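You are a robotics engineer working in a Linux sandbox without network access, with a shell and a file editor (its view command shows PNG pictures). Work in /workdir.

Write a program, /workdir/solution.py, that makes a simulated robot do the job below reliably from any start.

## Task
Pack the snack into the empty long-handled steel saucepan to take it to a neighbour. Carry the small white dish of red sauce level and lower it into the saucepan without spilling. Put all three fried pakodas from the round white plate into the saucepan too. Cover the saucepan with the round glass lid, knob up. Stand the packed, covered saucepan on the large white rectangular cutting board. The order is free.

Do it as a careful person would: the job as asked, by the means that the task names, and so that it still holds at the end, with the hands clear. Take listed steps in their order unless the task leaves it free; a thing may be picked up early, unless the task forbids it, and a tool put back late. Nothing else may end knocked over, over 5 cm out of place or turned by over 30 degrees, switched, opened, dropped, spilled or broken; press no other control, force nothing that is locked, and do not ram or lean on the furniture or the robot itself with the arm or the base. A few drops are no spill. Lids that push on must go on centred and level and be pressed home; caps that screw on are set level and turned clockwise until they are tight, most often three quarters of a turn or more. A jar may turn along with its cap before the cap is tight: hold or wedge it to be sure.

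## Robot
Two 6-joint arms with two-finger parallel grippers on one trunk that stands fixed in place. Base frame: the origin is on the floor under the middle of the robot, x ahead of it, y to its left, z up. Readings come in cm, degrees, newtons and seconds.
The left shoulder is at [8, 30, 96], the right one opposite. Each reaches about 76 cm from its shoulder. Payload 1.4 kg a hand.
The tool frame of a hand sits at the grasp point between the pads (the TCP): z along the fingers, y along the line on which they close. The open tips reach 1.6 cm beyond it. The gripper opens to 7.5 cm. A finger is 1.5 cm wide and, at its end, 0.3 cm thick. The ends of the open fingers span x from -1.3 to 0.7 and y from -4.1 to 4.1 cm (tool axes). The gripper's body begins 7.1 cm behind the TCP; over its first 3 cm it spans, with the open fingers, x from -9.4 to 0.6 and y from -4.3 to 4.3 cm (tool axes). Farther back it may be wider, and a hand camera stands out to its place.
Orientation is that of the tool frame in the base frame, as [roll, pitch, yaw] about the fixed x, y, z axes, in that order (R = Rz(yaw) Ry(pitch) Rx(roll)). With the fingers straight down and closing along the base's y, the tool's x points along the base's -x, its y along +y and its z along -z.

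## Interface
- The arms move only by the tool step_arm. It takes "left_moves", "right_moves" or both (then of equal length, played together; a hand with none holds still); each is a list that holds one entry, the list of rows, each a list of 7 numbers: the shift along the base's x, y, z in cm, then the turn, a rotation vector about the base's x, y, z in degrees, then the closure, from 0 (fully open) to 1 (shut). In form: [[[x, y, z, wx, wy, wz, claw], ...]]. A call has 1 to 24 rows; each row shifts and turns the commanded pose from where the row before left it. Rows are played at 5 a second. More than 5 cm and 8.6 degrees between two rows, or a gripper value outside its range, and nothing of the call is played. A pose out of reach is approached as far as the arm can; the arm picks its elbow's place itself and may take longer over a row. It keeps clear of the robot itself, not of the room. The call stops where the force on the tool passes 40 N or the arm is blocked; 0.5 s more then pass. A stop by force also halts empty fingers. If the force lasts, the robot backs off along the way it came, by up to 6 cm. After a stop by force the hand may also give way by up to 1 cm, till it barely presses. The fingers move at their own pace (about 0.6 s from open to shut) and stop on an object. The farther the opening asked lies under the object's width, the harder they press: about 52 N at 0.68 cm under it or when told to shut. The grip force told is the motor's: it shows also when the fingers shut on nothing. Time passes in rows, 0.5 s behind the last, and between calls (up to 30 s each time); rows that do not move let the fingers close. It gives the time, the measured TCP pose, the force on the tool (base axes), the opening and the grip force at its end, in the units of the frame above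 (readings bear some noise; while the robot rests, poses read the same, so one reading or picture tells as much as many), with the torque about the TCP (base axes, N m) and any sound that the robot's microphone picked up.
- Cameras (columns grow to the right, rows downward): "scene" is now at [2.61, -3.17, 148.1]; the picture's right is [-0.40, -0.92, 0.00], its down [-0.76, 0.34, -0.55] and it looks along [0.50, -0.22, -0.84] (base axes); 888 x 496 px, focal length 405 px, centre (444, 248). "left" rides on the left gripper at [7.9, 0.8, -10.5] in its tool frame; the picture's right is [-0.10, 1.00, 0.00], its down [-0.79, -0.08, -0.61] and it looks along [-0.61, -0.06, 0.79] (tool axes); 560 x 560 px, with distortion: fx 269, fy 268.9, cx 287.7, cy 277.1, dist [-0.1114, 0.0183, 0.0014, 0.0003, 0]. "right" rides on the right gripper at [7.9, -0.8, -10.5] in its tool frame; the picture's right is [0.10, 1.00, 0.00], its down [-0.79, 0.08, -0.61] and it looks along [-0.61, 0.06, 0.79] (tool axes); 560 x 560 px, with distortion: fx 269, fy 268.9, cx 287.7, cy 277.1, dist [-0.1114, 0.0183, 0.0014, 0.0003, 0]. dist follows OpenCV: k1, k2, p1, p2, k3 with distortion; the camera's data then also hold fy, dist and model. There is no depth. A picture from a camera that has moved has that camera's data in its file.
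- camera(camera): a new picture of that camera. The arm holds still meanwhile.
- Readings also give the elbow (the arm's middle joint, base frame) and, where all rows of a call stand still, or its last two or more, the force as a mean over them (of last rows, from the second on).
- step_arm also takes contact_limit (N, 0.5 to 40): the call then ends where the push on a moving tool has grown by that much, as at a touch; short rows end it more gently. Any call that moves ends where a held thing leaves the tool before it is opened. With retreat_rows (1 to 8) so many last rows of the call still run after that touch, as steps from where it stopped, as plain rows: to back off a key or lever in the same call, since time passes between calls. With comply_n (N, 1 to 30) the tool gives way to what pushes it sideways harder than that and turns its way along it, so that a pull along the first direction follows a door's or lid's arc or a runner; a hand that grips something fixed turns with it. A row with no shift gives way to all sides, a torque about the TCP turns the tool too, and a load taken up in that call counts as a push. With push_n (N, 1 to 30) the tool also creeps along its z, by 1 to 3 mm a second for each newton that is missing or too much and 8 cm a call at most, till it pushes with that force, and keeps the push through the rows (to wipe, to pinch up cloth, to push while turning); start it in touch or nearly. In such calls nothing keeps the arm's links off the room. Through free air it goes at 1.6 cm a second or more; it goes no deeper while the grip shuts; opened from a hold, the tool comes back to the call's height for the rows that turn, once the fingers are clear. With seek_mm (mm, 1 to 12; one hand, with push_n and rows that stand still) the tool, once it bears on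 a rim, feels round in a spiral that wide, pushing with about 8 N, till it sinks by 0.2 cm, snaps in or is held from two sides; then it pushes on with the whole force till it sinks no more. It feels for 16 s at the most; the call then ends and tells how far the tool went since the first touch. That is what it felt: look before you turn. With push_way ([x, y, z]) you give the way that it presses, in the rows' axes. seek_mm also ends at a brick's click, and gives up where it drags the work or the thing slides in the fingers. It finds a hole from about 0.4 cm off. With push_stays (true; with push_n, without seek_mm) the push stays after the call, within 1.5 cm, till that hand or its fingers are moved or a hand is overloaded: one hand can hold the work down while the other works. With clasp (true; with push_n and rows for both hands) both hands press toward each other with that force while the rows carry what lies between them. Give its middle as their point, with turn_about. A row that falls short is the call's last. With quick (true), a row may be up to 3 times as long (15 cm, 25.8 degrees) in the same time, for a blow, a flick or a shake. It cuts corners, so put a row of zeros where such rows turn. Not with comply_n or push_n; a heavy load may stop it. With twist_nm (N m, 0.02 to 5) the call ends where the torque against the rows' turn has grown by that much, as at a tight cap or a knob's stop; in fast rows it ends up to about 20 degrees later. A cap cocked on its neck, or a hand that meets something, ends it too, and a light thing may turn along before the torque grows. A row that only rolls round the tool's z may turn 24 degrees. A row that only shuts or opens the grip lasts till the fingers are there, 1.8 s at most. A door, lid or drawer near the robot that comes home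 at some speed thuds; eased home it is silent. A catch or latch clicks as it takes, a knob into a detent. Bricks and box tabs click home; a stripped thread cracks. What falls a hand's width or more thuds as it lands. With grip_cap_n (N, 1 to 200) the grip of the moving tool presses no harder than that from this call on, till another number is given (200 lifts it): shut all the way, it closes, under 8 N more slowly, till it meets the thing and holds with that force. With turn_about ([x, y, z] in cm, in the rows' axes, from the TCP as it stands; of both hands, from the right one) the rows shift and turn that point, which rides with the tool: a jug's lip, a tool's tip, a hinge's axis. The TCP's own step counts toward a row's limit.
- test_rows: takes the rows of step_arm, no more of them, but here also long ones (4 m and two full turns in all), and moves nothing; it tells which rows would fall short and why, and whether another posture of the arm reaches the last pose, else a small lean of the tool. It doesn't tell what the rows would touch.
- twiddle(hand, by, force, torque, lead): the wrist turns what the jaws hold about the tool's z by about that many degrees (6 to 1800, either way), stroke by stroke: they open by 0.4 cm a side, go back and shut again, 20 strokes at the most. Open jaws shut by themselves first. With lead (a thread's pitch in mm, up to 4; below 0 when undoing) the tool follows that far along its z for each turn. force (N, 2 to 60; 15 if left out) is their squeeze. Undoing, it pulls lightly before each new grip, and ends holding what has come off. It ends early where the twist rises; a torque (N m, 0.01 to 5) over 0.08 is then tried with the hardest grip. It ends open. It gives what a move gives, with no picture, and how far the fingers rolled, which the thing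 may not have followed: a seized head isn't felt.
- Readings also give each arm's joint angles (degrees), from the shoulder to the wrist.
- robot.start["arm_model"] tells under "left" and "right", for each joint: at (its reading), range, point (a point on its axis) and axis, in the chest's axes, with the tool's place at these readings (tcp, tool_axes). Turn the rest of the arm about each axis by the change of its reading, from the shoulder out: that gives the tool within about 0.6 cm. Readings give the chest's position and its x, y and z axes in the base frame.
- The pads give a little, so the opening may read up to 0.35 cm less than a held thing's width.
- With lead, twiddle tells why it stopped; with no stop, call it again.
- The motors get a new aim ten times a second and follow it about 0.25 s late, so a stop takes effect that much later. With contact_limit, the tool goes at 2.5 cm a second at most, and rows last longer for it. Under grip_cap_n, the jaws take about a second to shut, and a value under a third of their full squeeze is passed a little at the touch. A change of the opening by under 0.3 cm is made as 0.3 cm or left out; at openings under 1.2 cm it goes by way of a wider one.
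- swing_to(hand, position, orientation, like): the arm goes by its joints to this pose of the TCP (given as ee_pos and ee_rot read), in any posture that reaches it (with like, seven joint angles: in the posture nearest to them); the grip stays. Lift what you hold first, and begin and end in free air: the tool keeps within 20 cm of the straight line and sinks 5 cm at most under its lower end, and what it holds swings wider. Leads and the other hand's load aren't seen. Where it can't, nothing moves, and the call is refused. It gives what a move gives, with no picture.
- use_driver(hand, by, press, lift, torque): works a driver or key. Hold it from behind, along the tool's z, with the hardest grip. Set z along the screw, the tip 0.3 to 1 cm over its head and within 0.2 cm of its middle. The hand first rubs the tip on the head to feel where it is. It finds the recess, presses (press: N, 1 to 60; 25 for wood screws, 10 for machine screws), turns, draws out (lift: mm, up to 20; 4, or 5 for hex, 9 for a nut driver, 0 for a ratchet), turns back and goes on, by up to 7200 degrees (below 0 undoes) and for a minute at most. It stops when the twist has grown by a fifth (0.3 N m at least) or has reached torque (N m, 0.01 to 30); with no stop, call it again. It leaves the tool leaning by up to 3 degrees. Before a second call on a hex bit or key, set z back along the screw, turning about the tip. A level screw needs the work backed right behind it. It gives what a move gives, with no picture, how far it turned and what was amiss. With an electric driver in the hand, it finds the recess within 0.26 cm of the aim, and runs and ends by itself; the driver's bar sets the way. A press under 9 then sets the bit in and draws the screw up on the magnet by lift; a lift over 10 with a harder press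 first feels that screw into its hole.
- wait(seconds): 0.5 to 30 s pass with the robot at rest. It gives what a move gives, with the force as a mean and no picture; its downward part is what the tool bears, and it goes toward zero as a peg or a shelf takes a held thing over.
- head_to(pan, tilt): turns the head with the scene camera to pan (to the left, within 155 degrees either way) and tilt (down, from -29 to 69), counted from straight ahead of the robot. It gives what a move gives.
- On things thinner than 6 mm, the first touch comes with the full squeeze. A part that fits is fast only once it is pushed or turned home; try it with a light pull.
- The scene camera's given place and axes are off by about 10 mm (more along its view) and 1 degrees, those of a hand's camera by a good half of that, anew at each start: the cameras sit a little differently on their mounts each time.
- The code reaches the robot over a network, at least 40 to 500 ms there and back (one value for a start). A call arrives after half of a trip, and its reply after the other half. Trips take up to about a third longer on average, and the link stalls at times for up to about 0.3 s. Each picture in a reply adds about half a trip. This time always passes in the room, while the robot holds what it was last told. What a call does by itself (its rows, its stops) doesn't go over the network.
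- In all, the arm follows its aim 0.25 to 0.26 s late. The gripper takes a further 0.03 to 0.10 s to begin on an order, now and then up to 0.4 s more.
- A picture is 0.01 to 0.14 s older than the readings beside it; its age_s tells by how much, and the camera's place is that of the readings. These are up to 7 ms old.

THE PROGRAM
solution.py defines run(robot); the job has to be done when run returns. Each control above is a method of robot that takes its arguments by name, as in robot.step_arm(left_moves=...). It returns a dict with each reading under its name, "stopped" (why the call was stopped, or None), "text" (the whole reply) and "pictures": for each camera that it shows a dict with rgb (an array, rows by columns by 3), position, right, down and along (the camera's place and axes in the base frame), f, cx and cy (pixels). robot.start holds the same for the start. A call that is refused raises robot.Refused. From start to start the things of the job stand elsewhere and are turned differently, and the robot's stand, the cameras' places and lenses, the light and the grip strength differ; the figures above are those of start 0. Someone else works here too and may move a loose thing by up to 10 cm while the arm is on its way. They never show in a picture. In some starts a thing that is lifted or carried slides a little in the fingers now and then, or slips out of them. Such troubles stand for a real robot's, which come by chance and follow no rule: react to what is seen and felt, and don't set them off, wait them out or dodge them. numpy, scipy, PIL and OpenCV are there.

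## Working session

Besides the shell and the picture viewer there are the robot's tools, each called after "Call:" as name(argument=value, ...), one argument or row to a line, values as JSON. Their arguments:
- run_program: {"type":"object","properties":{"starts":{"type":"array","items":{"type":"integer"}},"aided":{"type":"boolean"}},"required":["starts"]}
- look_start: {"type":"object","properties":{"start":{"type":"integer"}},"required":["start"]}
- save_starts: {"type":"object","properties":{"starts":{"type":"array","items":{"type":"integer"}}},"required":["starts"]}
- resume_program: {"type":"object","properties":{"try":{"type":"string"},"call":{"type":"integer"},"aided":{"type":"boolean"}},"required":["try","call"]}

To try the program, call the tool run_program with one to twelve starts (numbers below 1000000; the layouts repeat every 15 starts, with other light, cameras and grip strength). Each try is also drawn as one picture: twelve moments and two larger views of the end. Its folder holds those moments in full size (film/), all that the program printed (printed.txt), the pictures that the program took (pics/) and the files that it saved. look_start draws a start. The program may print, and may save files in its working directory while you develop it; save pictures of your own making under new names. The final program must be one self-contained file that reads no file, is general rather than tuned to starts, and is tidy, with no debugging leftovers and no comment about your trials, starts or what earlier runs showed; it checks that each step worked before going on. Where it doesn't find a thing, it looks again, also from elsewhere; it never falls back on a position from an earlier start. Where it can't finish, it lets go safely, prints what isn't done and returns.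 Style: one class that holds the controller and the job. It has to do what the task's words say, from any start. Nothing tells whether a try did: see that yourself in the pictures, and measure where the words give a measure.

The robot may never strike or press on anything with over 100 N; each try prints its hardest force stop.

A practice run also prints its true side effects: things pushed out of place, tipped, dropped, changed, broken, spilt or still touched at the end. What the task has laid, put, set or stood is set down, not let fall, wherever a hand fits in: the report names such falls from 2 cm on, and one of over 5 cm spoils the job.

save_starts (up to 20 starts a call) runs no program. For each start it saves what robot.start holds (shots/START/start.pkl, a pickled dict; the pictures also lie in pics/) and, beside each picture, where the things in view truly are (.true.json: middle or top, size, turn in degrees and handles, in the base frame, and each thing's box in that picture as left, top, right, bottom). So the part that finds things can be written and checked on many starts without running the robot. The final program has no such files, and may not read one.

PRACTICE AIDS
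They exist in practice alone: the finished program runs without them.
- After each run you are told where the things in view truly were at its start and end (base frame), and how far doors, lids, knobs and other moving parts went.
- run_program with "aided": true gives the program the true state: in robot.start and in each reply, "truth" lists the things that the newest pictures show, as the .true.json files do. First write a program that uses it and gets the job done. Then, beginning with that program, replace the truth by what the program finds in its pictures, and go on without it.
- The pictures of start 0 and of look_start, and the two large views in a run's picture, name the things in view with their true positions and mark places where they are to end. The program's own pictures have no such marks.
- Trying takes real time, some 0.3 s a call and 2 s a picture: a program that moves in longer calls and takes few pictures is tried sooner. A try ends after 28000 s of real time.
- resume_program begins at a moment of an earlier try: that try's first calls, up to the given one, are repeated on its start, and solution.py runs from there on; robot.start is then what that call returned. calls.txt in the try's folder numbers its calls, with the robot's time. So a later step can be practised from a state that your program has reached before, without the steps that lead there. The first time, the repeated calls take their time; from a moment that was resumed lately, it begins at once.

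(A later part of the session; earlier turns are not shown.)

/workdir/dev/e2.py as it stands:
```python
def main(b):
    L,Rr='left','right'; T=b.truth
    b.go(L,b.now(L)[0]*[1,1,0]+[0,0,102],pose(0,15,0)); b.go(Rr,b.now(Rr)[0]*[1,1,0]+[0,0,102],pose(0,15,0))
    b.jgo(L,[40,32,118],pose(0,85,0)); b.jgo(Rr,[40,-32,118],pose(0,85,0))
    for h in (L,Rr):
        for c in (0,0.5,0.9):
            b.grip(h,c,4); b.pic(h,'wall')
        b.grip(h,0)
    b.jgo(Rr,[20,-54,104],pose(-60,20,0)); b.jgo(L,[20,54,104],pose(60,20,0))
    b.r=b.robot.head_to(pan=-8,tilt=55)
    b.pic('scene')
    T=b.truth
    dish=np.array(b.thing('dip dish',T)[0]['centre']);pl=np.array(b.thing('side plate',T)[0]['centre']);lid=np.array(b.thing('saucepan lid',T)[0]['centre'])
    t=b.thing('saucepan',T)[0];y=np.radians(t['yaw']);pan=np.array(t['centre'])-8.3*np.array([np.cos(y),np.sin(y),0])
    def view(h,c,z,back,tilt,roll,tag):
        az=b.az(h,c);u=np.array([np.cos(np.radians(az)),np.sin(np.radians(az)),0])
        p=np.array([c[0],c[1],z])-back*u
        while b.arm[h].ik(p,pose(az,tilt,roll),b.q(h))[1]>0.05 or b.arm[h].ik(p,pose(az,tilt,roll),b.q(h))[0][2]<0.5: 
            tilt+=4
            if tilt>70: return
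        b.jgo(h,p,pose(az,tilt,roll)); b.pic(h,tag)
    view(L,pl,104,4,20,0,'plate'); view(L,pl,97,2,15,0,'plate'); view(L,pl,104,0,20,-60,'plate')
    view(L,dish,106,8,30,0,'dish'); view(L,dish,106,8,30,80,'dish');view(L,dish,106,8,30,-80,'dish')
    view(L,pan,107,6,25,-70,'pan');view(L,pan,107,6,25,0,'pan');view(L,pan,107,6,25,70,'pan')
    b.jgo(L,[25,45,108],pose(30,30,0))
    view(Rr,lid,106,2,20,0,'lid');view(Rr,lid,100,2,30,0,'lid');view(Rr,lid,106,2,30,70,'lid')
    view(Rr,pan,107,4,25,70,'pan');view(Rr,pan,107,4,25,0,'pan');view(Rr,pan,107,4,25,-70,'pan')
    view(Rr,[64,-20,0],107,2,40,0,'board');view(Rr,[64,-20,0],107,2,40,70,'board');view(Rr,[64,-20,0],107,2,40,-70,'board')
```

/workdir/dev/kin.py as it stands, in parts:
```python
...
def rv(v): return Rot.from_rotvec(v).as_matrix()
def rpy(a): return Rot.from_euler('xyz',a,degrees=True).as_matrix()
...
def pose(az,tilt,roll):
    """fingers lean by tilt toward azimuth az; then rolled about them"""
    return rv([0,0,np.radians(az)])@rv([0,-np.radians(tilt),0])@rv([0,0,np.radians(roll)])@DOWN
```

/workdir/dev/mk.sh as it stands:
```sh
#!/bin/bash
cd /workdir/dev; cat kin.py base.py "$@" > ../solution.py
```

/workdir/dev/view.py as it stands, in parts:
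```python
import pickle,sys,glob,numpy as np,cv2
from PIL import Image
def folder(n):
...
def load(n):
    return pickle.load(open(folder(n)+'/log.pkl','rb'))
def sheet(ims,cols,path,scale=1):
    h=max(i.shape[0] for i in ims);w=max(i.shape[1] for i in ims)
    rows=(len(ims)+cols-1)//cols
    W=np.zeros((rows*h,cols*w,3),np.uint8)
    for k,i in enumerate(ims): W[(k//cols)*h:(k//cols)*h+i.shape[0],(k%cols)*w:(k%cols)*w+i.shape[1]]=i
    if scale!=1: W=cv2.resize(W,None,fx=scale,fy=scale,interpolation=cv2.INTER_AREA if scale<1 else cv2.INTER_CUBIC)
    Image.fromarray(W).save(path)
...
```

View /workdir/pics/v.png

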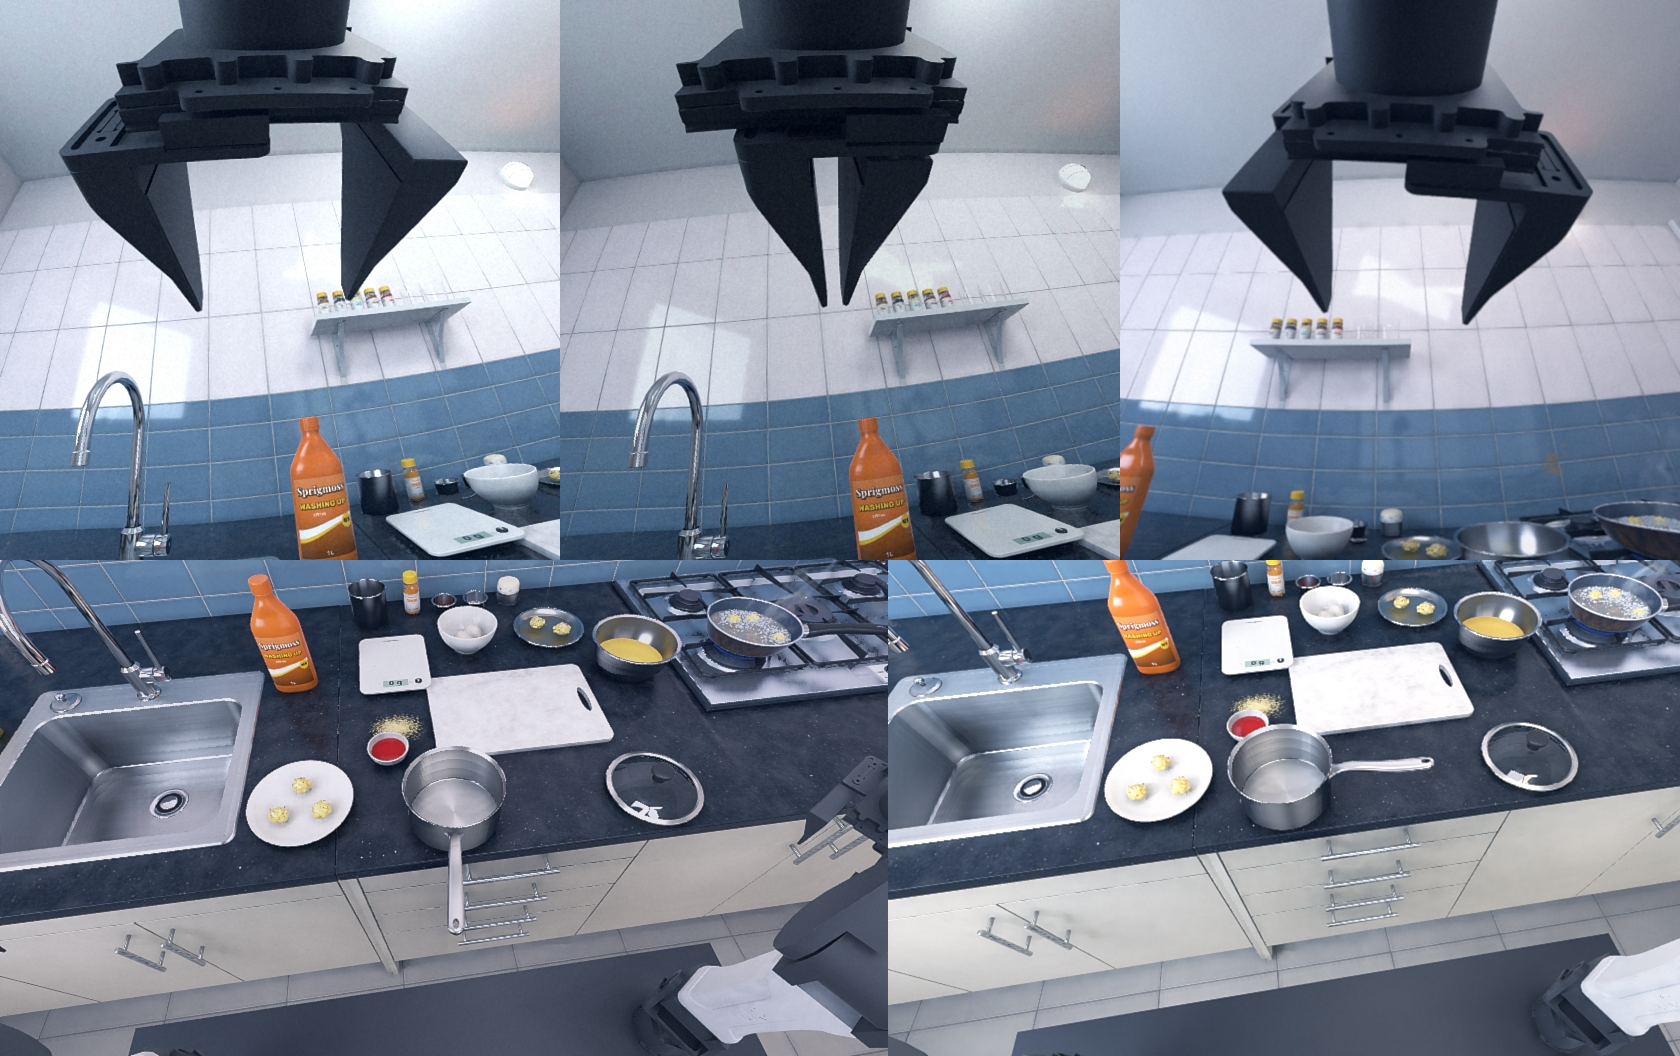

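```bash
cd /workdir/dev && cat > fing.py <<'EOF'
from view import *
from kin import *
from scipy.optimize import least_squares
np.set_printoptions(precision=2,suppress=True,linewidth=200)
def undist(c,uv):
    K=np.array([[c['f'],0,c['cx']],[0,c.get('fy',c['f']),c['cy']],[0,0,1]])
    return cv2.undistortPointsIter(np.asarray(uv,float).reshape(-1,1,2),K,np.asarray(c['dist'],float),None,None,(3,50,1e-9)).reshape(-1,2)
def feats(e,gap):
    im=e['pic']['rgb'];h=e['cam']
    g=cv2.resize(im.max(2).astype(np.float32),None,fx=4,fy=4,interpolation=cv2.INTER_CUBIC)
    m=(g<105).astype(np.uint8);m=cv2.morphologyEx(m,cv2.MORPH_OPEN,np.ones((7,7)))
    n,lab=cv2.connectedComponents(m);m=(lab==lab[4*520,4*288]).astype(np.uint8)
    C=max(cv2.findContours(m,cv2.RETR_EXTERNAL,cv2.CHAIN_APPROX_NONE)[0],key=len)[:,0]/4-0.375
    s=1 if h=='left' else -1
    u=(C[:,0]-288)*s;v=C[:,1]
    def ext(sel,d):
        P=C[sel];sc=u[sel]*d[0]+v[sel]*d[1];return P[sc>sc.max()-0.6].mean(0)
    top=v<v.min()+40;mid=(u[top].min()+u[top].max())/2
    tA=ext(u>mid,(0,-1));tB=ext(u<mid,(0,-1))
    out=[tA,tB]
    if gap>3:
        out+=[ext((v<440)&(v>330),(1,0)),ext((v<440)&(v>330),(-1,0))]
    else: out+=[[np.nan]*2]*2
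    if gap>7:
        uA=(tA[0]-288)*s;uB=(tB[0]-288)*s
        sel=(u>uB+40)&(u<uA-20)&(v>300)&(v<470)
        out.append(ext(sel,(-.7,-.7)))
    else: out.append([np.nan]*2)
    return np.array(out)
if __name__=='__main__':
    obs=[];ims=[]
    for st in (0,2,5,7,8,14):
        L=load(f'4:{st}')['log']
        for k,e in enumerate(L[:6]):
            h=e['cam'];gap=e['read'][h+'_finger_gap'];F=feats(e,gap)
            im=e['pic']['rgb'].copy()
            for f in F:
                if np.isfinite(f[0]): cv2.circle(im,tuple(np.round(f).astype(int)),4,(255,0,0),1)
            if k%3==0: ims.append(im[200:480])
            N=undist(e['pic'],np.nan_to_num(F));N[np.isnan(F)]=np.nan
            if h=='right': N[:,0]*=-1
            obs.append((len(obs)//3,gap,N))
    sheet(ims,3,'/workdir/pics/v.png')
    Rc=np.array([[-0.10,1.0,0],[-0.79,-0.08,-0.61],[-0.61,-0.06,0.79]])
    e=load(3)['log'][1];Rt=rpy(e['read']['left_ee_rot']);Rc=np.array([e['pic'][k] for k in('right','down','along')])@Rt;print(Rc)
    u,_,vt=np.linalg.svd(Rc);Rc=u@vt
    c0=np.array([7.92,0.78,-10.45]);sg=np.array([1,-1,1,-1,1])
    X0=np.array([[0,0.1,1.6],[0,-.1,1.6],[0,3,-6],[0,-3,-6],[0,-3,-6.]])
    nc=len(obs)//3
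    def res(x):
        X=x[:15].reshape(5,3);cam=x[15:].reshape(nc,6);r=[]
        for ci,gap,N in obs:
            P=X+np.outer(sg,[0,gap/2,0]);Q=(rv(cam[ci,3:])@((P-c0)@Rc.T-cam[ci,:3]).T).T
            r.append(np.nan_to_num((Q[:,:2]/Q[:,2:]-N)*269/0.6).ravel())
        r.append((cam/[.4,.4,1,.012,.012,.012]).ravel())
        r.append([(X[0,2]-1.6)/.03,(X[1,2]-1.6)/.03,(X[0,1]+X[1,1])/.02,(X[0,0]-X[1,0])/.05])
        return np.concatenate(r)
    s=least_squares(res,np.r_[X0.ravel(),np.zeros(6*nc)],loss='soft_l1')
    print(s.x[:15].reshape(5,3));cam=s.x[15:].reshape(nc,6).copy();cam[:,3:]*=57.3;print(cam,cam.mean(0),cam.std(0))
    print(np.abs(s.fun[:len(obs)*10].reshape(-1,10)*.6).max(1))
EOF
python3 fing.py
```

```text
[[-0.1   1.    0.  ]
 [-0.79 -0.08 -0.61]
 [-0.61 -0.06  0.79]]
[[ 0.61  0.17  1.59]
 [ 0.62 -0.17  1.61]
 [-0.93  3.31 -6.19]
 [ 0.58 -2.58 -5.96]
 [-0.24 -4.9  -6.84]]
[[-0.14 -0.37  0.27 -0.   -1.12  0.39]
 [-0.19 -0.62  0.49 -0.7  -0.22  0.19]
 [-0.06  0.45  1.05 -0.62 -0.19 -0.69]
 [-0.26  0.33 -0.73  0.29 -0.24 -0.33]
 [ 0.02 -0.13 -0.08  0.82 -1.43  0.09]
 [-0.08 -0.15 -0.2  -0.03 -0.92  0.69]
 [-0.22  0.37  0.21 -0.49 -1.4  -0.08]
 [-0.61 -0.13 -1.31  0.71  0.11 -0.41]
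 [-0.27  0.59 -0.28 -0.82 -0.41 -0.29]
 [-0.17  0.23  0.58 -0.66  0.51 -0.84]
 [-0.1  -0.32  0.6   0.45  0.56 -0.61]
 [-0.14  0.01  0.14  0.47 -0.27 -0.39]] [-0.19  0.02  0.06 -0.05 -0.42 -0.19] [0.15 0.36 0.61 0.57 0.64 0.44]
[ 1.98  8.59  0.26  0.76 11.14  0.21  6.63 45.29  0.19  3.95 42.77  0.27  5.18 50.08  0.35  6.53 43.91  0.22  7.68 53.55  0.34 10.   38.11  0.46  2.07 48.28  0.34  2.2  46.6   0.19  6.38 32.53  0.65
  0.42 51.28  0.4 ]
```

View /workdir/pics/v.png

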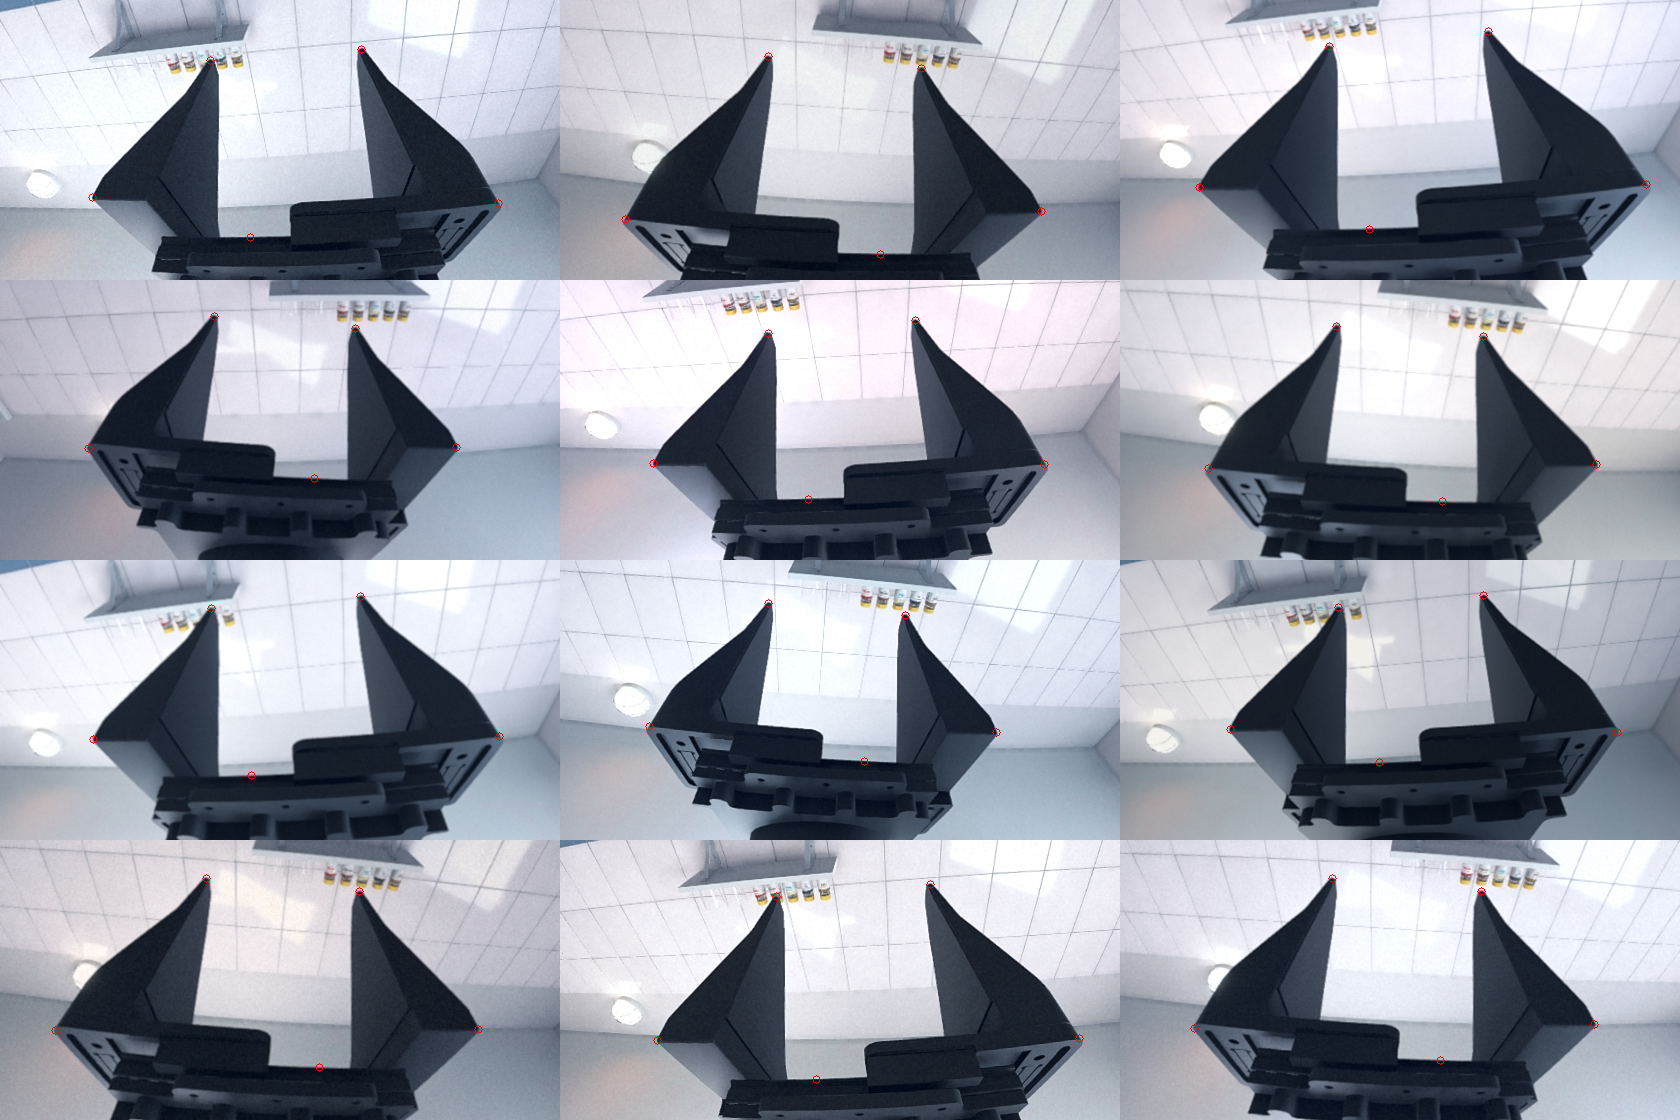

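```bash
cd /workdir/dev && python3 - <<'EOF'
s=open('fing.py').read()
s=s.replace("def feats(e,gap):","def feats(e,gap,F0=None):")
s=s.replace("out+=[ext((v<440)&(v>330),(1,0)),ext((v<440)&(v>330),(-1,0))]","hi=440 if F0 is None else F0[2:4,1].max()+6\n        out+=[ext((v<hi)&(v>330),(1,0)),ext((v<hi)&(v>330),(-1,0))]")
s=s.replace("(v>300)&(v<470)","(v>300)&(v<out[2][1]+12)")
s=s.replace("F=feats(e,gap)","F=feats(e,gap,F0 if k%3 else None);F0=F if k%3==0 else F0")
open('fing.py','w').write(s)
EOF
python3 fing.py
```

```text
[[-0.1   1.    0.  ]
 [-0.79 -0.08 -0.61]
 [-0.61 -0.06  0.79]]
[[ 0.64  0.17  1.6 ]
 [ 0.65 -0.17  1.6 ]
 [ 0.41  2.53 -6.6 ]
 [ 0.73 -2.39 -6.08]
 [ 0.64 -3.39 -6.36]]
[[ 0.17 -0.41  0.26  0.07  0.14  0.57]
 [ 0.07 -0.69  0.46 -0.54  0.86  0.47]
 [ 0.09  0.35  0.98 -0.25  0.32 -0.29]
 [-0.21  0.24 -0.68  0.5   0.01  0.33]
 [ 0.4  -0.11 -0.07  0.63  0.12 -0.01]
 [ 0.18 -0.11 -0.19 -0.33  0.13  0.67]
 [ 0.06  0.3   0.18 -0.3  -0.35  0.1 ]
 [-0.59 -0.   -1.29  0.15  0.16 -0.3 ]
 [-0.11  0.39 -0.23 -0.18  0.27  0.52]
 [-0.2   0.1   0.54 -0.2   0.3  -0.01]
 [-0.18 -0.28  0.57  0.21  0.19 -0.17]
 [ 0.04 -0.1   0.13  0.82  0.47  0.11]] [-0.02 -0.03  0.05  0.05  0.22  0.16] [0.24 0.31 0.58 0.4  0.27 0.33]
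[0.94 0.56 0.18 0.46 1.41 0.13 0.68 0.73 0.46 1.64 1.02 0.59 0.36 1.18 0.32 0.45 0.6  0.23 0.78 0.67 0.49 1.11 0.63 0.71 1.73 1.04 0.95 3.47 0.6  0.15 0.82 4.26 0.76 3.01 0.72 0.53]
```

```bash
cd /workdir/dev && python3 - <<'EOF'
s=open('base.py').read()
s=s.replace("import pickle\n","import pickle,builtins\n_out=open('out.txt','w')\ndef print(*a): builtins.print(*a,file=_out,flush=True)\n")
open('base.py','w').write(s)
s=open('e2.py').read()
s=s.replace("    T=b.truth\n    dish","    dish").replace("pose(0,85,0)","pose(0,105,0)").replace("(0,0.5,0.9)","(0,0.9)")
open('e2.py','w').write(s)
EOF
./mk.sh e2.py
```

```text
(no output)
```

Call:
run_program(
  starts=[0,2,7,8],
  aided=true,
)

```text
start 0: the program ran to its end; ended at 94 s after 55 calls; force stops 0; side effects: none; picture: runs/005_start0/film.png
truly, at the start (base frame, cm): dip dish middle [62.0, 4.0, 88.5], turned -90.0 degrees; saucepan middle [37.2, -6.0, 91.9], turned 172.0 degrees; pakoda middle [49.0, 25.3, 88.9], turned -90.0 degrees; pakoda middle [49.0, 17.3, 88.8], turned -90.0 degrees; pakoda middle [55.5, 21.3, 88.9], turned -90.0 degrees; saucepan lid middle [45.6, -46.4, 89.9], turned -20.0 degrees; board top [72.0, -25.1, 88.1], turned -90.0 degrees; side plate middle [51.5, 21.3, 88.0], turned -90.0 degrees; top drawer middle [60.2, -17.0, 75.2], slid to 0.0 (shut 0.0, open 47.5); plastic board middle [72.0, -25.1, 87.5], turned -90.0 degrees; second drawer middle [60.2, -17.0, 61.4], slid to 0.0 (shut 0.0, open 47.5)
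truly, at the end (base frame, cm): dip dish middle [62.0, 4.0, 88.5], turned -90.0 degrees; saucepan middle [37.2, -6.0, 91.9], turned 172.0 degrees; pakoda middle [49.0, 25.3, 88.9], turned -90.0 degrees; pakoda middle [49.0, 17.3, 88.8], turned -90.0 degrees; pakoda middle [55.5, 21.3, 88.9], turned -90.0 degrees; saucepan lid middle [45.6, -46.4, 89.9], turned -20.0 degrees; board top [72.0, -25.1, 88.1], turned -90.0 degrees; plastic board middle [72.0, -25.1, 87.5], turned -90.0 degrees; top drawer middle [60.2, -17.0, 75.2], slid to 0.0 (shut 0.0, open 47.5); kitchen scale tare button middle [83.4, -4.4, 88.9], slid to -0.0 (shut 0.0, open 0.2); egg middle [96.5, -17.4, 89.8], turned 150.0 degrees; egg bowl middle [98.0, -18.5, 90.4], turned -90.0 degrees; side plate middle [51.5, 21.3, 88.0], turned -90.0 degrees; egg middle [99.2, -20.4, 89.7], turned -29.0 degrees; kitchen scale middle [92.0, 1.1, 87.9], turned -90.0 degrees; second drawer middle [60.2, -17.0, 61.4], slid to 0.0 (shut 0.0, open 47.5)
truly, parts that move: top drawer slides from 0 (shut) to 475 (open) mm: 0 at the start, 0 to 0 on the way, 0 at the end; second drawer slides from 0 (shut) to 475 (open) mm: 0 at the start, 0 to 0 on the way, 0 at the end; kitchen scale tare button slides from 0 (shut) to 2 (open) mm: -0 at the start, -0 to -0 on the way, -0 at the end

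start 2: the program ran to its end; ended at 109 s after 55 calls; force stops 0; side effects: none; picture: runs/005_start2/film.png
truly, at the start (base frame, cm): dip dish middle [67.0, 9.0, 88.5], turned -90.0 degrees; saucepan middle [48.5, -5.3, 91.9], turned -101.0 degrees; pakoda middle [54.0, 30.3, 88.9], turned -90.0 degrees; pakoda middle [54.0, 22.3, 88.8], turned -90.0 degrees; pakoda middle [60.5, 26.3, 88.9], turned -90.0 degrees; saucepan lid middle [51.0, -45.1, 89.9], turned -86.0 degrees; board top [77.0, -20.1, 88.1], turned -90.0 degrees; side plate middle [56.5, 26.3, 88.0], turned -90.0 degrees; top drawer middle [65.2, -12.0, 75.2], slid to 0.0 (shut 0.0, open 47.5); plastic board middle [77.0, -20.1, 87.5], turned -90.0 degrees; second drawer middle [65.2, -12.0, 61.4], slid to 0.0 (shut 0.0, open 47.5)
truly, at the end (base frame, cm): dip dish middle [67.0, 9.0, 88.5], turned -90.0 degrees; saucepan middle [48.5, -5.3, 91.9], turned -101.0 degrees; pakoda middle [54.0, 30.3, 88.9], turned -90.0 degrees; pakoda middle [54.0, 22.3, 88.8], turned -90.0 degrees; pakoda middle [60.5, 26.3, 88.9], turned -90.0 degrees; saucepan lid middle [51.0, -45.1, 89.9], turned -86.0 degrees; board top [77.0, -20.1, 88.1], turned -90.0 degrees; plastic board middle [77.0, -20.1, 87.5], turned -90.0 degrees; top drawer middle [65.2, -12.0, 75.2], slid to 0.0 (shut 0.0, open 47.5); kitchen scale tare button middle [88.4, 0.6, 88.9], slid to -0.0 (shut 0.0, open 0.2); side plate middle [56.5, 26.3, 88.0], turned -90.0 degrees; batter bowl middle [88.0, -51.0, 91.1], turned -90.0 degrees; egg middle [101.5, -12.4, 89.8], turned 150.0 degrees; egg bowl middle [103.0, -13.5, 90.4], turned -90.0 degrees
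truly, parts that move: top drawer slides from 0 (shut) to 475 (open) mm: 0 at the start, 0 to 0 on the way, 0 at the end; second drawer slides from 0 (shut) to 475 (open) mm: 0 at the start, 0 to 0 on the way, 0 at the end; kitchen scale tare button slides from 0 (shut) to 2 (open) mm: -0 at the start, -0 to -0 on the way, -0 at the end

start 7: the program ran to its end; ended at 101 s after 55 calls; force stops 0; side effects: none; picture: runs/005_start7/film.png
truly, at the start (base frame, cm): dip dish middle [62.0, -1.0, 88.5], turned -90.0 degrees; saucepan middle [55.3, -10.0, 91.9], turned 0.0 degrees; pakoda middle [49.0, 20.3, 88.9], turned -90.0 degrees; pakoda middle [49.0, 12.3, 88.8], turned -90.0 degrees; pakoda middle [55.5, 16.3, 88.9], turned -90.0 degrees; saucepan lid middle [45.0, -50.6, 89.9], turned -109.0 degrees; board top [72.0, -30.1, 88.1], turned -90.0 degrees; side plate middle [51.5, 16.3, 88.0], turned -90.0 degrees; top drawer middle [60.2, -22.0, 75.2], slid to 0.0 (shut 0.0, open 47.5); second drawer middle [60.2, -22.0, 61.4], slid to 0.0 (shut 0.0, open 47.5); plastic board middle [72.0, -30.1, 87.5], turned -90.0 degrees
truly, at the end (base frame, cm): dip dish middle [62.0, -1.0, 88.5], turned -90.0 degrees; saucepan middle [55.3, -10.0, 91.9], turned 0.0 degrees; pakoda middle [49.0, 20.3, 88.9], turned -90.0 degrees; pakoda middle [49.0, 12.3, 88.8], turned -90.0 degrees; pakoda middle [55.5, 16.3, 88.9], turned -90.0 degrees; saucepan lid middle [45.0, -50.6, 89.9], turned -109.0 degrees; board top [72.0, -30.1, 88.1], turned -90.0 degrees; plastic board middle [72.0, -30.1, 87.5], turned -90.0 degrees; kitchen scale tare button middle [83.4, -9.4, 88.9], slid to -0.0 (shut 0.0, open 0.2); top drawer middle [60.2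, -22.0, 75.2], slid to 0.0 (shut 0.0, open 47.5); egg middle [96.5, -22.4, 89.8], turned 150.0 degrees; kitchen scale middle [92.0, -3.9, 87.9], turned -90.0 degrees; egg bowl middle [98.0, -23.5, 90.4], turned -90.0 degrees; egg middle [99.2, -25.4, 89.7], turned -29.0 degrees; side plate middle [51.5, 16.3, 88.0], turned -90.0 degrees; second drawer middle [60.2, -22.0, 61.4], slid to 0.0 (shut 0.0, open 47.5)
truly, parts that move: top drawer slides from 0 (shut) to 475 (open) mm: 0 at the start, 0 to 0 on the way, 0 at the end; second drawer slides from 0 (shut) to 475 (open) mm: 0 at the start, 0 to 0 on the way, 0 at the end; kitchen scale tare button slides from 0 (shut) to 2 (open) mm: -0 at the start, -0 to -0 on the way, -0 at the end

start 8: the program ran to its end; ended at 105 s after 55 calls; force stops 0; side effects: none; picture: runs/005_start8/film.png
truly, at the start (base frame, cm): dip dish middle [68.4, 10.1, 88.5], turned -82.0 degrees; saucepan middle [55.3, -5.0, 91.9], turned 0.0 degrees; pakoda middle [49.0, 25.3, 88.9], turned -90.0 degrees; pakoda middle [49.0, 17.3, 88.8], turned -90.0 degrees; pakoda middle [55.5, 21.3, 88.9], turned -90.0 degrees; saucepan lid middle [45.7, -47.8, 89.9], turned 4.0 degrees; board top [72.0, -25.1, 88.1], turned -90.0 degrees; side plate middle [51.5, 21.3, 88.0], turned -90.0 degrees; top drawer middle [60.2, -17.0, 75.2], slid to 0.0 (shut 0.0, open 47.5); plastic board middle [72.0, -25.1, 87.5], turned -90.0 degrees; second drawer middle [60.2, -17.0, 61.4], slid to 0.0 (shut 0.0, open 47.5)
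truly, at the end (base frame, cm): dip dish middle [68.4, 10.1, 88.5], turned -82.0 degrees; saucepan middle [55.3, -5.0, 91.9], turned 0.0 degrees; pakoda middle [49.0, 25.3, 88.9], turned -90.0 degrees; pakoda middle [49.0, 17.3, 88.8], turned -90.0 degrees; pakoda middle [55.5, 21.3, 88.9], turned -90.0 degrees; saucepan lid middle [45.7, -47.8, 89.9], turned 4.0 degrees; board top [72.0, -25.1, 88.1], turned -90.0 degrees; plastic board middle [72.0, -25.1, 87.5], turned -90.0 degrees; top drawer middle [60.2, -17.0, 75.2], slid to 0.0 (shut 0.0, open 47.5); kitchen scale tare button middle [83.4, -4.4, 88.9], slid to -0.0 (shut 0.0, open 0.2); egg middle [96.5, -17.4, 89.8], turned 150.0 degrees; egg bowl middle [98.0, -18.5, 90.4], turned -90.0 degrees; egg middle [99.2, -20.4, 89.7], turned -29.0 degrees; kitchen scale middle [92.0, 1.1, 87.9], turned -90.0 degrees; side plate middle [51.5, 21.3, 88.0], turned -90.0 degrees; batter bowl middle [83.0, -56.0, 91.1], turned -90.0 degrees
truly, parts that move: top drawer slides from 0 (shut) to 475 (open) mm: 0 at the start, 0 to 0 on the way, 0 at the end; second drawer slides from 0 (shut) to 475 (open) mm: 0 at the start, 0 to 0 on the way, 0 at the end; kitchen scale tare button slides from 0 (shut) to 2 (open) mm: -0 at the start, -0 to -0 on the way, -0 at the end
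```

```bash
cd /workdir/dev && cat > vis0.py <<'EOF'
from view import *
from kin import *
from scipy.optimize import least_squares
from scipy.ndimage import map_coordinates
np.set_printoptions(precision=2,suppress=True,linewidth=200)
FX=np.array([[.65,.17,1.6],[.65,-.17,1.6],[.41,2.53,-6.6],[.73,-2.39,-6.08],[.64,-3.39,-6.36]]);FS=np.array([1,-1,1,-1,1])
class View:
    def __init__(s,c,pos=None,axes=None):
        s.c=c;s.rgb=c['rgb'];s.pos=np.array(c['position'],float) if pos is None else pos
        A=np.array([c['right'],c['down'],c['along']],float) if axes is None else axes
        u,_,vt=np.linalg.svd(A);s.A=u@vt
        s.K=np.array([[c['f'],0,c['cx']],[0,c.get('fy',c['f']),c['cy']],[0,0,1.]]);s.d=np.array(c.get('dist',np.zeros(5)),float)
        s.grey=cv2.GaussianBlur(s.rgb.astype(np.float32).mean(2),(0,0),0.8);s.mask=np.zeros(s.grey.shape,bool)
    def pix(s,Q):
        z=np.maximum(Q[...,2],1e-3);x=Q[...,0]/z;y=Q[...,1]/z;r=np.minimum(x*x+y*y,4);k1,k2,p1,p2,k3=s.d
        f=1+r*(k1+r*(k2+r*k3))
        return np.stack([s.K[0,0]*(x*f+2*p1*x*y+p2*(r+2*x*x))+s.K[0,2],s.K[1,1]*(y*f+p1*(r+2*y*y)+2*p2*x*y)+s.K[1,2]],-1)
    def project(s,P): return s.pix((P-s.pos)@s.A.T)
    def ok(s,uv):
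        h,w=s.grey.shape;i=np.round(np.clip(uv,-5,2000)).astype(int)
        o=(i[...,0]>2)&(i[...,0]<w-3)&(i[...,1]>2)&(i[...,1]<h-3)
        return o&~s.mask[np.clip(i[...,1],0,h-1),np.clip(i[...,0],0,w-1)]
    def at(s,im,uv): return map_coordinates(im,[uv[...,1],uv[...,0]],order=1,mode='nearest')
def mount(e):
    h=e['cam'];c=e['pic'];r=e['read'];Rt=rpy(r[h+'_ee_rot']);pt=np.array(r[h+'_ee_pos'])
    v=View(c);p0=Rt.T@(v.pos-pt);A0=v.A@Rt;sg=1 if h=='left' else -1
    g=cv2.resize(c['rgb'].max(2).astype(np.float32),None,fx=4,fy=4,interpolation=cv2.INTER_CUBIC)
    m=(g<100).astype(np.uint8);m=cv2.morphologyEx(m,cv2.MORPH_OPEN,np.ones((7,7)))
    n,lab=cv2.connectedComponents(m);m=(lab==lab[4*520,4*288]).astype(np.uint8)
    C=max(cv2.findContours(m,cv2.RETR_EXTERNAL,cv2.CHAIN_APPROX_NONE)[0],key=len)[:,0]/4-0.375
    u=(C[:,0]-288)*sg;w=C[:,1]
    def ext(sel,d):
        P=C[sel];sc=u[sel]*d[0]+w[sel]*d[1];return P[sc>sc.max()-0.6].mean(0)
    top=w<w.min()+40;mid=(u[top].min()+u[top].max())/2
    F=[ext(u>mid,(0,-1)),ext(u<mid,(0,-1)),ext((w<440)&(w>330),(1,0)),ext((w<440)&(w>330),(-1,0))]
    F.append(ext((u>(F[1][0]-288)*sg+40)&(u<(F[0][0]-288)*sg-20)&(w>300)&(w<F[2][1]+12),(-.7,-.7)))
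    X=(FX+np.outer(FS,[0,r[h+'_finger_gap']/2,0]))*[1,sg,1]
    def res(x): return np.r_[((v.pix((X-p0-x[:3]@A0)@(rv(x[3:])@A0).T)-F)/[[.5],[.5],[.9],[.9],[.7]]).ravel(),x/[.35,.35,.8,.008,.008,.008]]
    s=least_squares(res,np.zeros(6),loss='soft_l1')
    return dict(p=p0+s.x[:3]@A0,A=rv(s.x[3:])@A0,mask=cv2.dilate(m[2::4,2::4],np.ones((7,7)))>0,x=s.x,res=np.abs(s.fun[:10]).max())
def hand_view(e,M):
    h=e['cam'];r=e['read'];Rt=rpy(r[h+'_ee_rot']);pt=np.array(r[h+'_ee_pos'])
    v=View(e['pic'],pt+Rt@M['p'],M['A']@Rt.T);v.mask=M['mask'];return v
def ring(c,r,z,n=90):
    a=np.linspace(0,2*np.pi,n,endpoint=False);U=np.c_[np.cos(a),np.sin(a),0*a]
    return np.array([c[0],c[1],z])+r*U,U
def seg(a,b,out,n):
    return np.linspace(a,b,n),np.tile(np.array(out,float),(n,1))
def edges(v,P,U,pol,span):
    """strongest step along the outward normal; pol +1: brighter inside"""
    uv=v.project(P);T=v.project(P+0.05*np.cross([0,0,1],U))-uv;N=np.c_[T[:,1],-T[:,0]];N/=np.linalg.norm(N,axis=1)[:,None]+1e-9
    N*=np.sign(((v.project(P+0.05*U)-uv)*N).sum(1))[:,None]
    t=np.arange(-span,span+.01,.5);S=uv[:,None]+t[:,None]*N[:,None]
    G=v.at(v.grey,S-.75*N[:,None])-v.at(v.grey,S+.75*N[:,None]);G=np.where(pol[:,None]!=0,G*pol[:,None],np.abs(G))
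    k=np.clip((G*(1-.3*(t/span)**2)).argmax(1),1,len(t)-2);i=np.arange(len(P));a,b,c=G[i,k-1],G[i,k],G[i,k+1]
    off=t[k]+.5*np.clip((a-c)/(2*(a-2*b+c)-1e-9),-1,1)
    ok=v.ok(S).all(1)&(b>6)&((P-v.pos)@v.A[2]>2)
    return uv+off[:,None]*N,N,ok
def truth_things(D):
    T={}
    for t in D['start']['truth']+sum([e['truth'] for e in D['log']],[]): T.setdefault(t['name'],t)
    return T
def pan_centre(t):
    y=np.radians(t['yaw']);return np.array(t['centre'])-8.3*np.array([np.cos(y),np.sin(y),0])
def true_pose(v,T,geo=None):
    b=np.array(T['plastic board']['centre']);x0,x1,y0,y1=b[0]-13,b[0]+13,b[1]-19,b[1]+19
    parts=[ring(T['side plate']['centre'],9.95,88.9),ring(T['dip dish']['centre'],4.22,89.9,50),ring(pan_centre(T['saucepan']),8.9,96.65),ring(T['saucepan lid']['centre'],9,88.0),
      seg([x1,y0+2,88.1],[x1,y1-2,88.1],[1,0,0],30),seg([x0,y0+2,87.05],[x0,y1-2,87.05],[-1,0,0],30),seg([x0+2,y0,88.1 if v.pos[1]>y0 else 87.05],[x1-2,y0,88.1 if v.pos[1]>y0 else 87.05],[0,-1,0],25),seg([x0+2,y1,88.1 if v.pos[1]<y1 else 87.05],[x1-2,y1,88.1 if v.pos[1]<y1 else 87.05],[0,1,0],25)]
    P=np.vstack([p[0] for p in parts]);U=np.vstack([p[1] for p in parts]);pol=np.concatenate([np.full(len(p[0]),0 if k==2 else 1) for k,p in enumerate(parts)]);idx=np.concatenate([np.full(len(p[0]),k) for k,p in enumerate(parts)])
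    A0,p0=v.A.copy(),v.pos.copy()
    def setx(x): v.A=A0@rv(x[:3]).T;v.pos=p0+x[3:]
    g=cv2.GaussianBlur(v.grey,(0,0),2.5);best=[]
    for a in np.arange(-7,7.1,1):
      for b_ in np.arange(-7,7.1,1):
        for c in (-4,-2,0,2,4):
            x=np.r_[np.radians([a,b_,c])@A0,0,0,0];setx(x);uv=v.project(P);N=v.project(P+.05*U)-uv;N/=np.linalg.norm(N,axis=1)[:,None]+1e-9
            G=v.at(g,uv-3*N)-v.at(g,uv+3*N);G=np.where(pol!=0,G,np.abs(G)*.5)
            best.append(((np.clip(G,-40,40)*v.ok(uv)).sum(),x))
    x=max(best,key=lambda t:t[0])[1]
    for span in (12,8,6,4,3,3):
        setx(x);E,N,ok=edges(v,P,U,pol,span)
        def res(x): setx(x);return np.r_[((v.project(P[ok])-E[ok])*N[ok]).sum(1)/(span/4),x[:3]/.1,x[3:]/1.5]
        s=least_squares(res,x,loss='cauchy');x=s.x
    setx(x);r=s.fun[:-6]*span/4
    return x,P,E,ok,idx,r
if __name__=='__main__':
    out=[]
    for n in sys.argv[1:]:
        D=load(n);T=truth_things(D);M={};ims=[]
        for e in D['log']:
            h=e['cam']
            if e['tag']=='wall':
                if h not in M: M[h]=mount(e);print(n,h,'mount',M[h]['x'][:3],np.degrees(M[h]['x'][3:]),round(M[h]['res'],1))
                continue
            v=View(e['pic']) if h=='scene' else hand_view(e,M[h])
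            x,P,E,ok,idx,r=true_pose(v,T)
            im=v.rgb.copy()
            for p in v.project(P): cv2.circle(im,tuple(np.round(np.clip(p,-99,999)).astype(int)),1,(0,255,0),-1)
            if h!='scene':
                ims.append(im[::-1,::-1]);Rt=M[h]['A'].T@v.A;Rt=Rt.T;pt=v.pos-Rt@M[h]['p'];dp=pt-e['read'][h+'_ee_pos']
                out.append(dict(run=n,h=h,read=e['read'],p=pt,R=Rt,model=D['start']['arm_model'][h],n=int((np.abs(r)<1).sum()),k=len(set(idx[ok]))))
            else: dp=x[3:]
            print(' ',h[0],e['tag'].ljust(5),'rot',np.degrees(x[:3]),'dp',dp,'in',(np.abs(r)<1).sum(),ok.sum(),np.round(np.median(np.abs(r)),2))
        sheet(ims,6,f'/workdir/pics/v.png',.55)
    pickle.dump(out,open('true_poses.pkl','wb'))
EOF
time python3 vis0.py 4:14 5:2 5:7 5:8 5:0 > /tmp/o.txt; tail -43 /tmp/o.txt
```

```text
  r board rot [0.1  0.83 1.03] dp [-0.44 -0.29  0.18] in 84 87 0.14
5:8 left mount [-0.09  0.4  -0.2 ] [-0.35  0.27  0.28] 2.3
5:8 right mount [0.32 0.12 0.51] [-0.2  -0.33  0.01] 2.7
  s       rot [-0.5   1.21  0.3 ] dp [ 1.1   0.62 -0.78] in 360 418 0.38
  l plate rot [ 2.13  1.71 -0.64] dp [0.15 0.12 0.23] in 157 218 0.42
  l plate rot [ 2.36  0.94 -1.1 ] dp [-0.01  0.06 -0.01] in 137 177 0.23
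  l plate rot [ 2.16  0.31 -0.86] dp [-0.01  0.14 -0.03] in 146 212 0.33
  l dish  rot [2.67 1.14 0.82] dp [-0.01  0.14 -0.31] in 126 144 0.32
  l dish  rot [ 1.87  2.   -0.39] dp [ 0.04  0.01 -0.5 ] in 118 124 0.16
  l dish  rot [ 2.3   0.58 -0.2 ] dp [ 0.03  0.18 -0.15] in 182 223 0.43
  l pan   rot [ 3.25 -0.98 -0.73] dp [0.17 0.02 0.36] in 187 211 0.26
  l pan   rot [ 3.48 -0.46 -0.51] dp [ 0.02  0.04 -0.01] in 248 311 0.47
  l pan   rot [ 3.2   0.06 -1.01] dp [ 0.02  0.05 -0.31] in 209 277 0.56
  r lid   rot [-0.4  -0.79 -0.3 ] dp [-0.23 -0.15  0.21] in 133 136 0.1
  r lid   rot [-0.44 -0.73 -0.51] dp [-0.3  -0.09  0.2 ] in 95 116 0.18
  r lid   rot [-0.3  -1.13 -0.4 ] dp [-0.29 -0.03  0.26] in 213 279 0.36
  r pan   rot [-0.96 -0.86 -0.13] dp [-0.1   0.38  0.6 ] in 216 242 0.36
  r pan   rot [-1.33 -0.82 -0.1 ] dp [-0.06  0.38  0.48] in 204 272 0.42
  r pan   rot [-1.2  -0.45  0.18] dp [-0.11  0.21  0.19] in 175 265 0.61
  r board rot [-0.82 -0.72 -0.32] dp [-0.3   0.33  0.31] in 97 97 0.18
  r board rot [-0.91 -0.36 -0.24] dp [-0.04  0.23  0.68] in 109 131 0.3
  r board rot [-0.62 -0.2  -0.12] dp [-0.41  0.05  0.27] in 70 70 0.05
5:0 left mount [ 0.19 -0.38  0.28] [-0.07  0.28  0.51] 0.6
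5:0 right mount [ 0.01 -0.69  0.48] [-0.39 -1.   -0.43] 3.3
  s       rot [0.72 0.22 0.21] dp [-0.15  0.88  2.37] in 385 423 0.4
  l plate rot [ 1.53  3.54 -0.79] dp [ 0.12  0.37 -0.19] in 169 205 0.39
  l plate rot [ 1.7   2.85 -1.07] dp [-0.06  0.28 -0.28] in 133 153 0.16
  l plate rot [ 1.7   2.3  -1.27] dp [-0.08  0.29 -0.51] in 198 248 0.36
  l dish  rot [ 2.99  2.63 -0.01] dp [ 0.03  0.54 -0.7 ] in 172 225 0.56
  l dish  rot [ 2.51  3.08 -0.75] dp [ 0.01  0.33 -0.99] in 155 170 0.25
  l dish  rot [ 3.04  2.25 -0.74] dp [ 0.13  0.42 -0.47] in 225 279 0.41
  l pan   rot [ 3.72  1.09 -1.02] dp [ 0.27  0.66 -0.17] in 209 245 0.39
  l pan   rot [ 3.8   1.25 -0.8 ] dp [ 0.18  0.58 -0.57] in 226 298 0.47
  l pan   rot [ 3.55  1.82 -0.97] dp [ 0.08  0.66 -0.72] in 227 307 0.42
  r lid   rot [-0.16  1.98 -1.02] dp [-0.25  0.37 -0.13] in 141 145 0.08
  r lid   rot [ 0.02  2.05 -1.31] dp [-0.24  0.34 -0.34] in 113 133 0.15
  r lid   rot [-0.01  1.62 -1.06] dp [-0.27  0.27 -0.28] in 203 261 0.33
  r pan   rot [-2.59  1.33 -0.8 ] dp [ 0.05 -0.35  0.27] in 215 237 0.37
  r pan   rot [-2.79  1.56 -0.92] dp [-0.03 -0.2   0.18] in 191 260 0.49
  r pan   rot [-2.4   1.91 -0.74] dp [-0.02 -0.22 -0.41] in 205 262 0.45
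  r board rot [-1.19  1.73 -1.4 ] dp [-0.35  0.34 -0.7 ] in 89 90 0.18
  r board rot [-0.17  3.31 -0.75] dp [ 0.27 -1.15  0.21] in 85 102 0.37
  r board rot [-0.94  2.55 -0.86] dp [-0.17  0.01 -0.72] in 91 91 0.05
real	1m21.895s
user	1m21.309s
sys	0m0.904s
```

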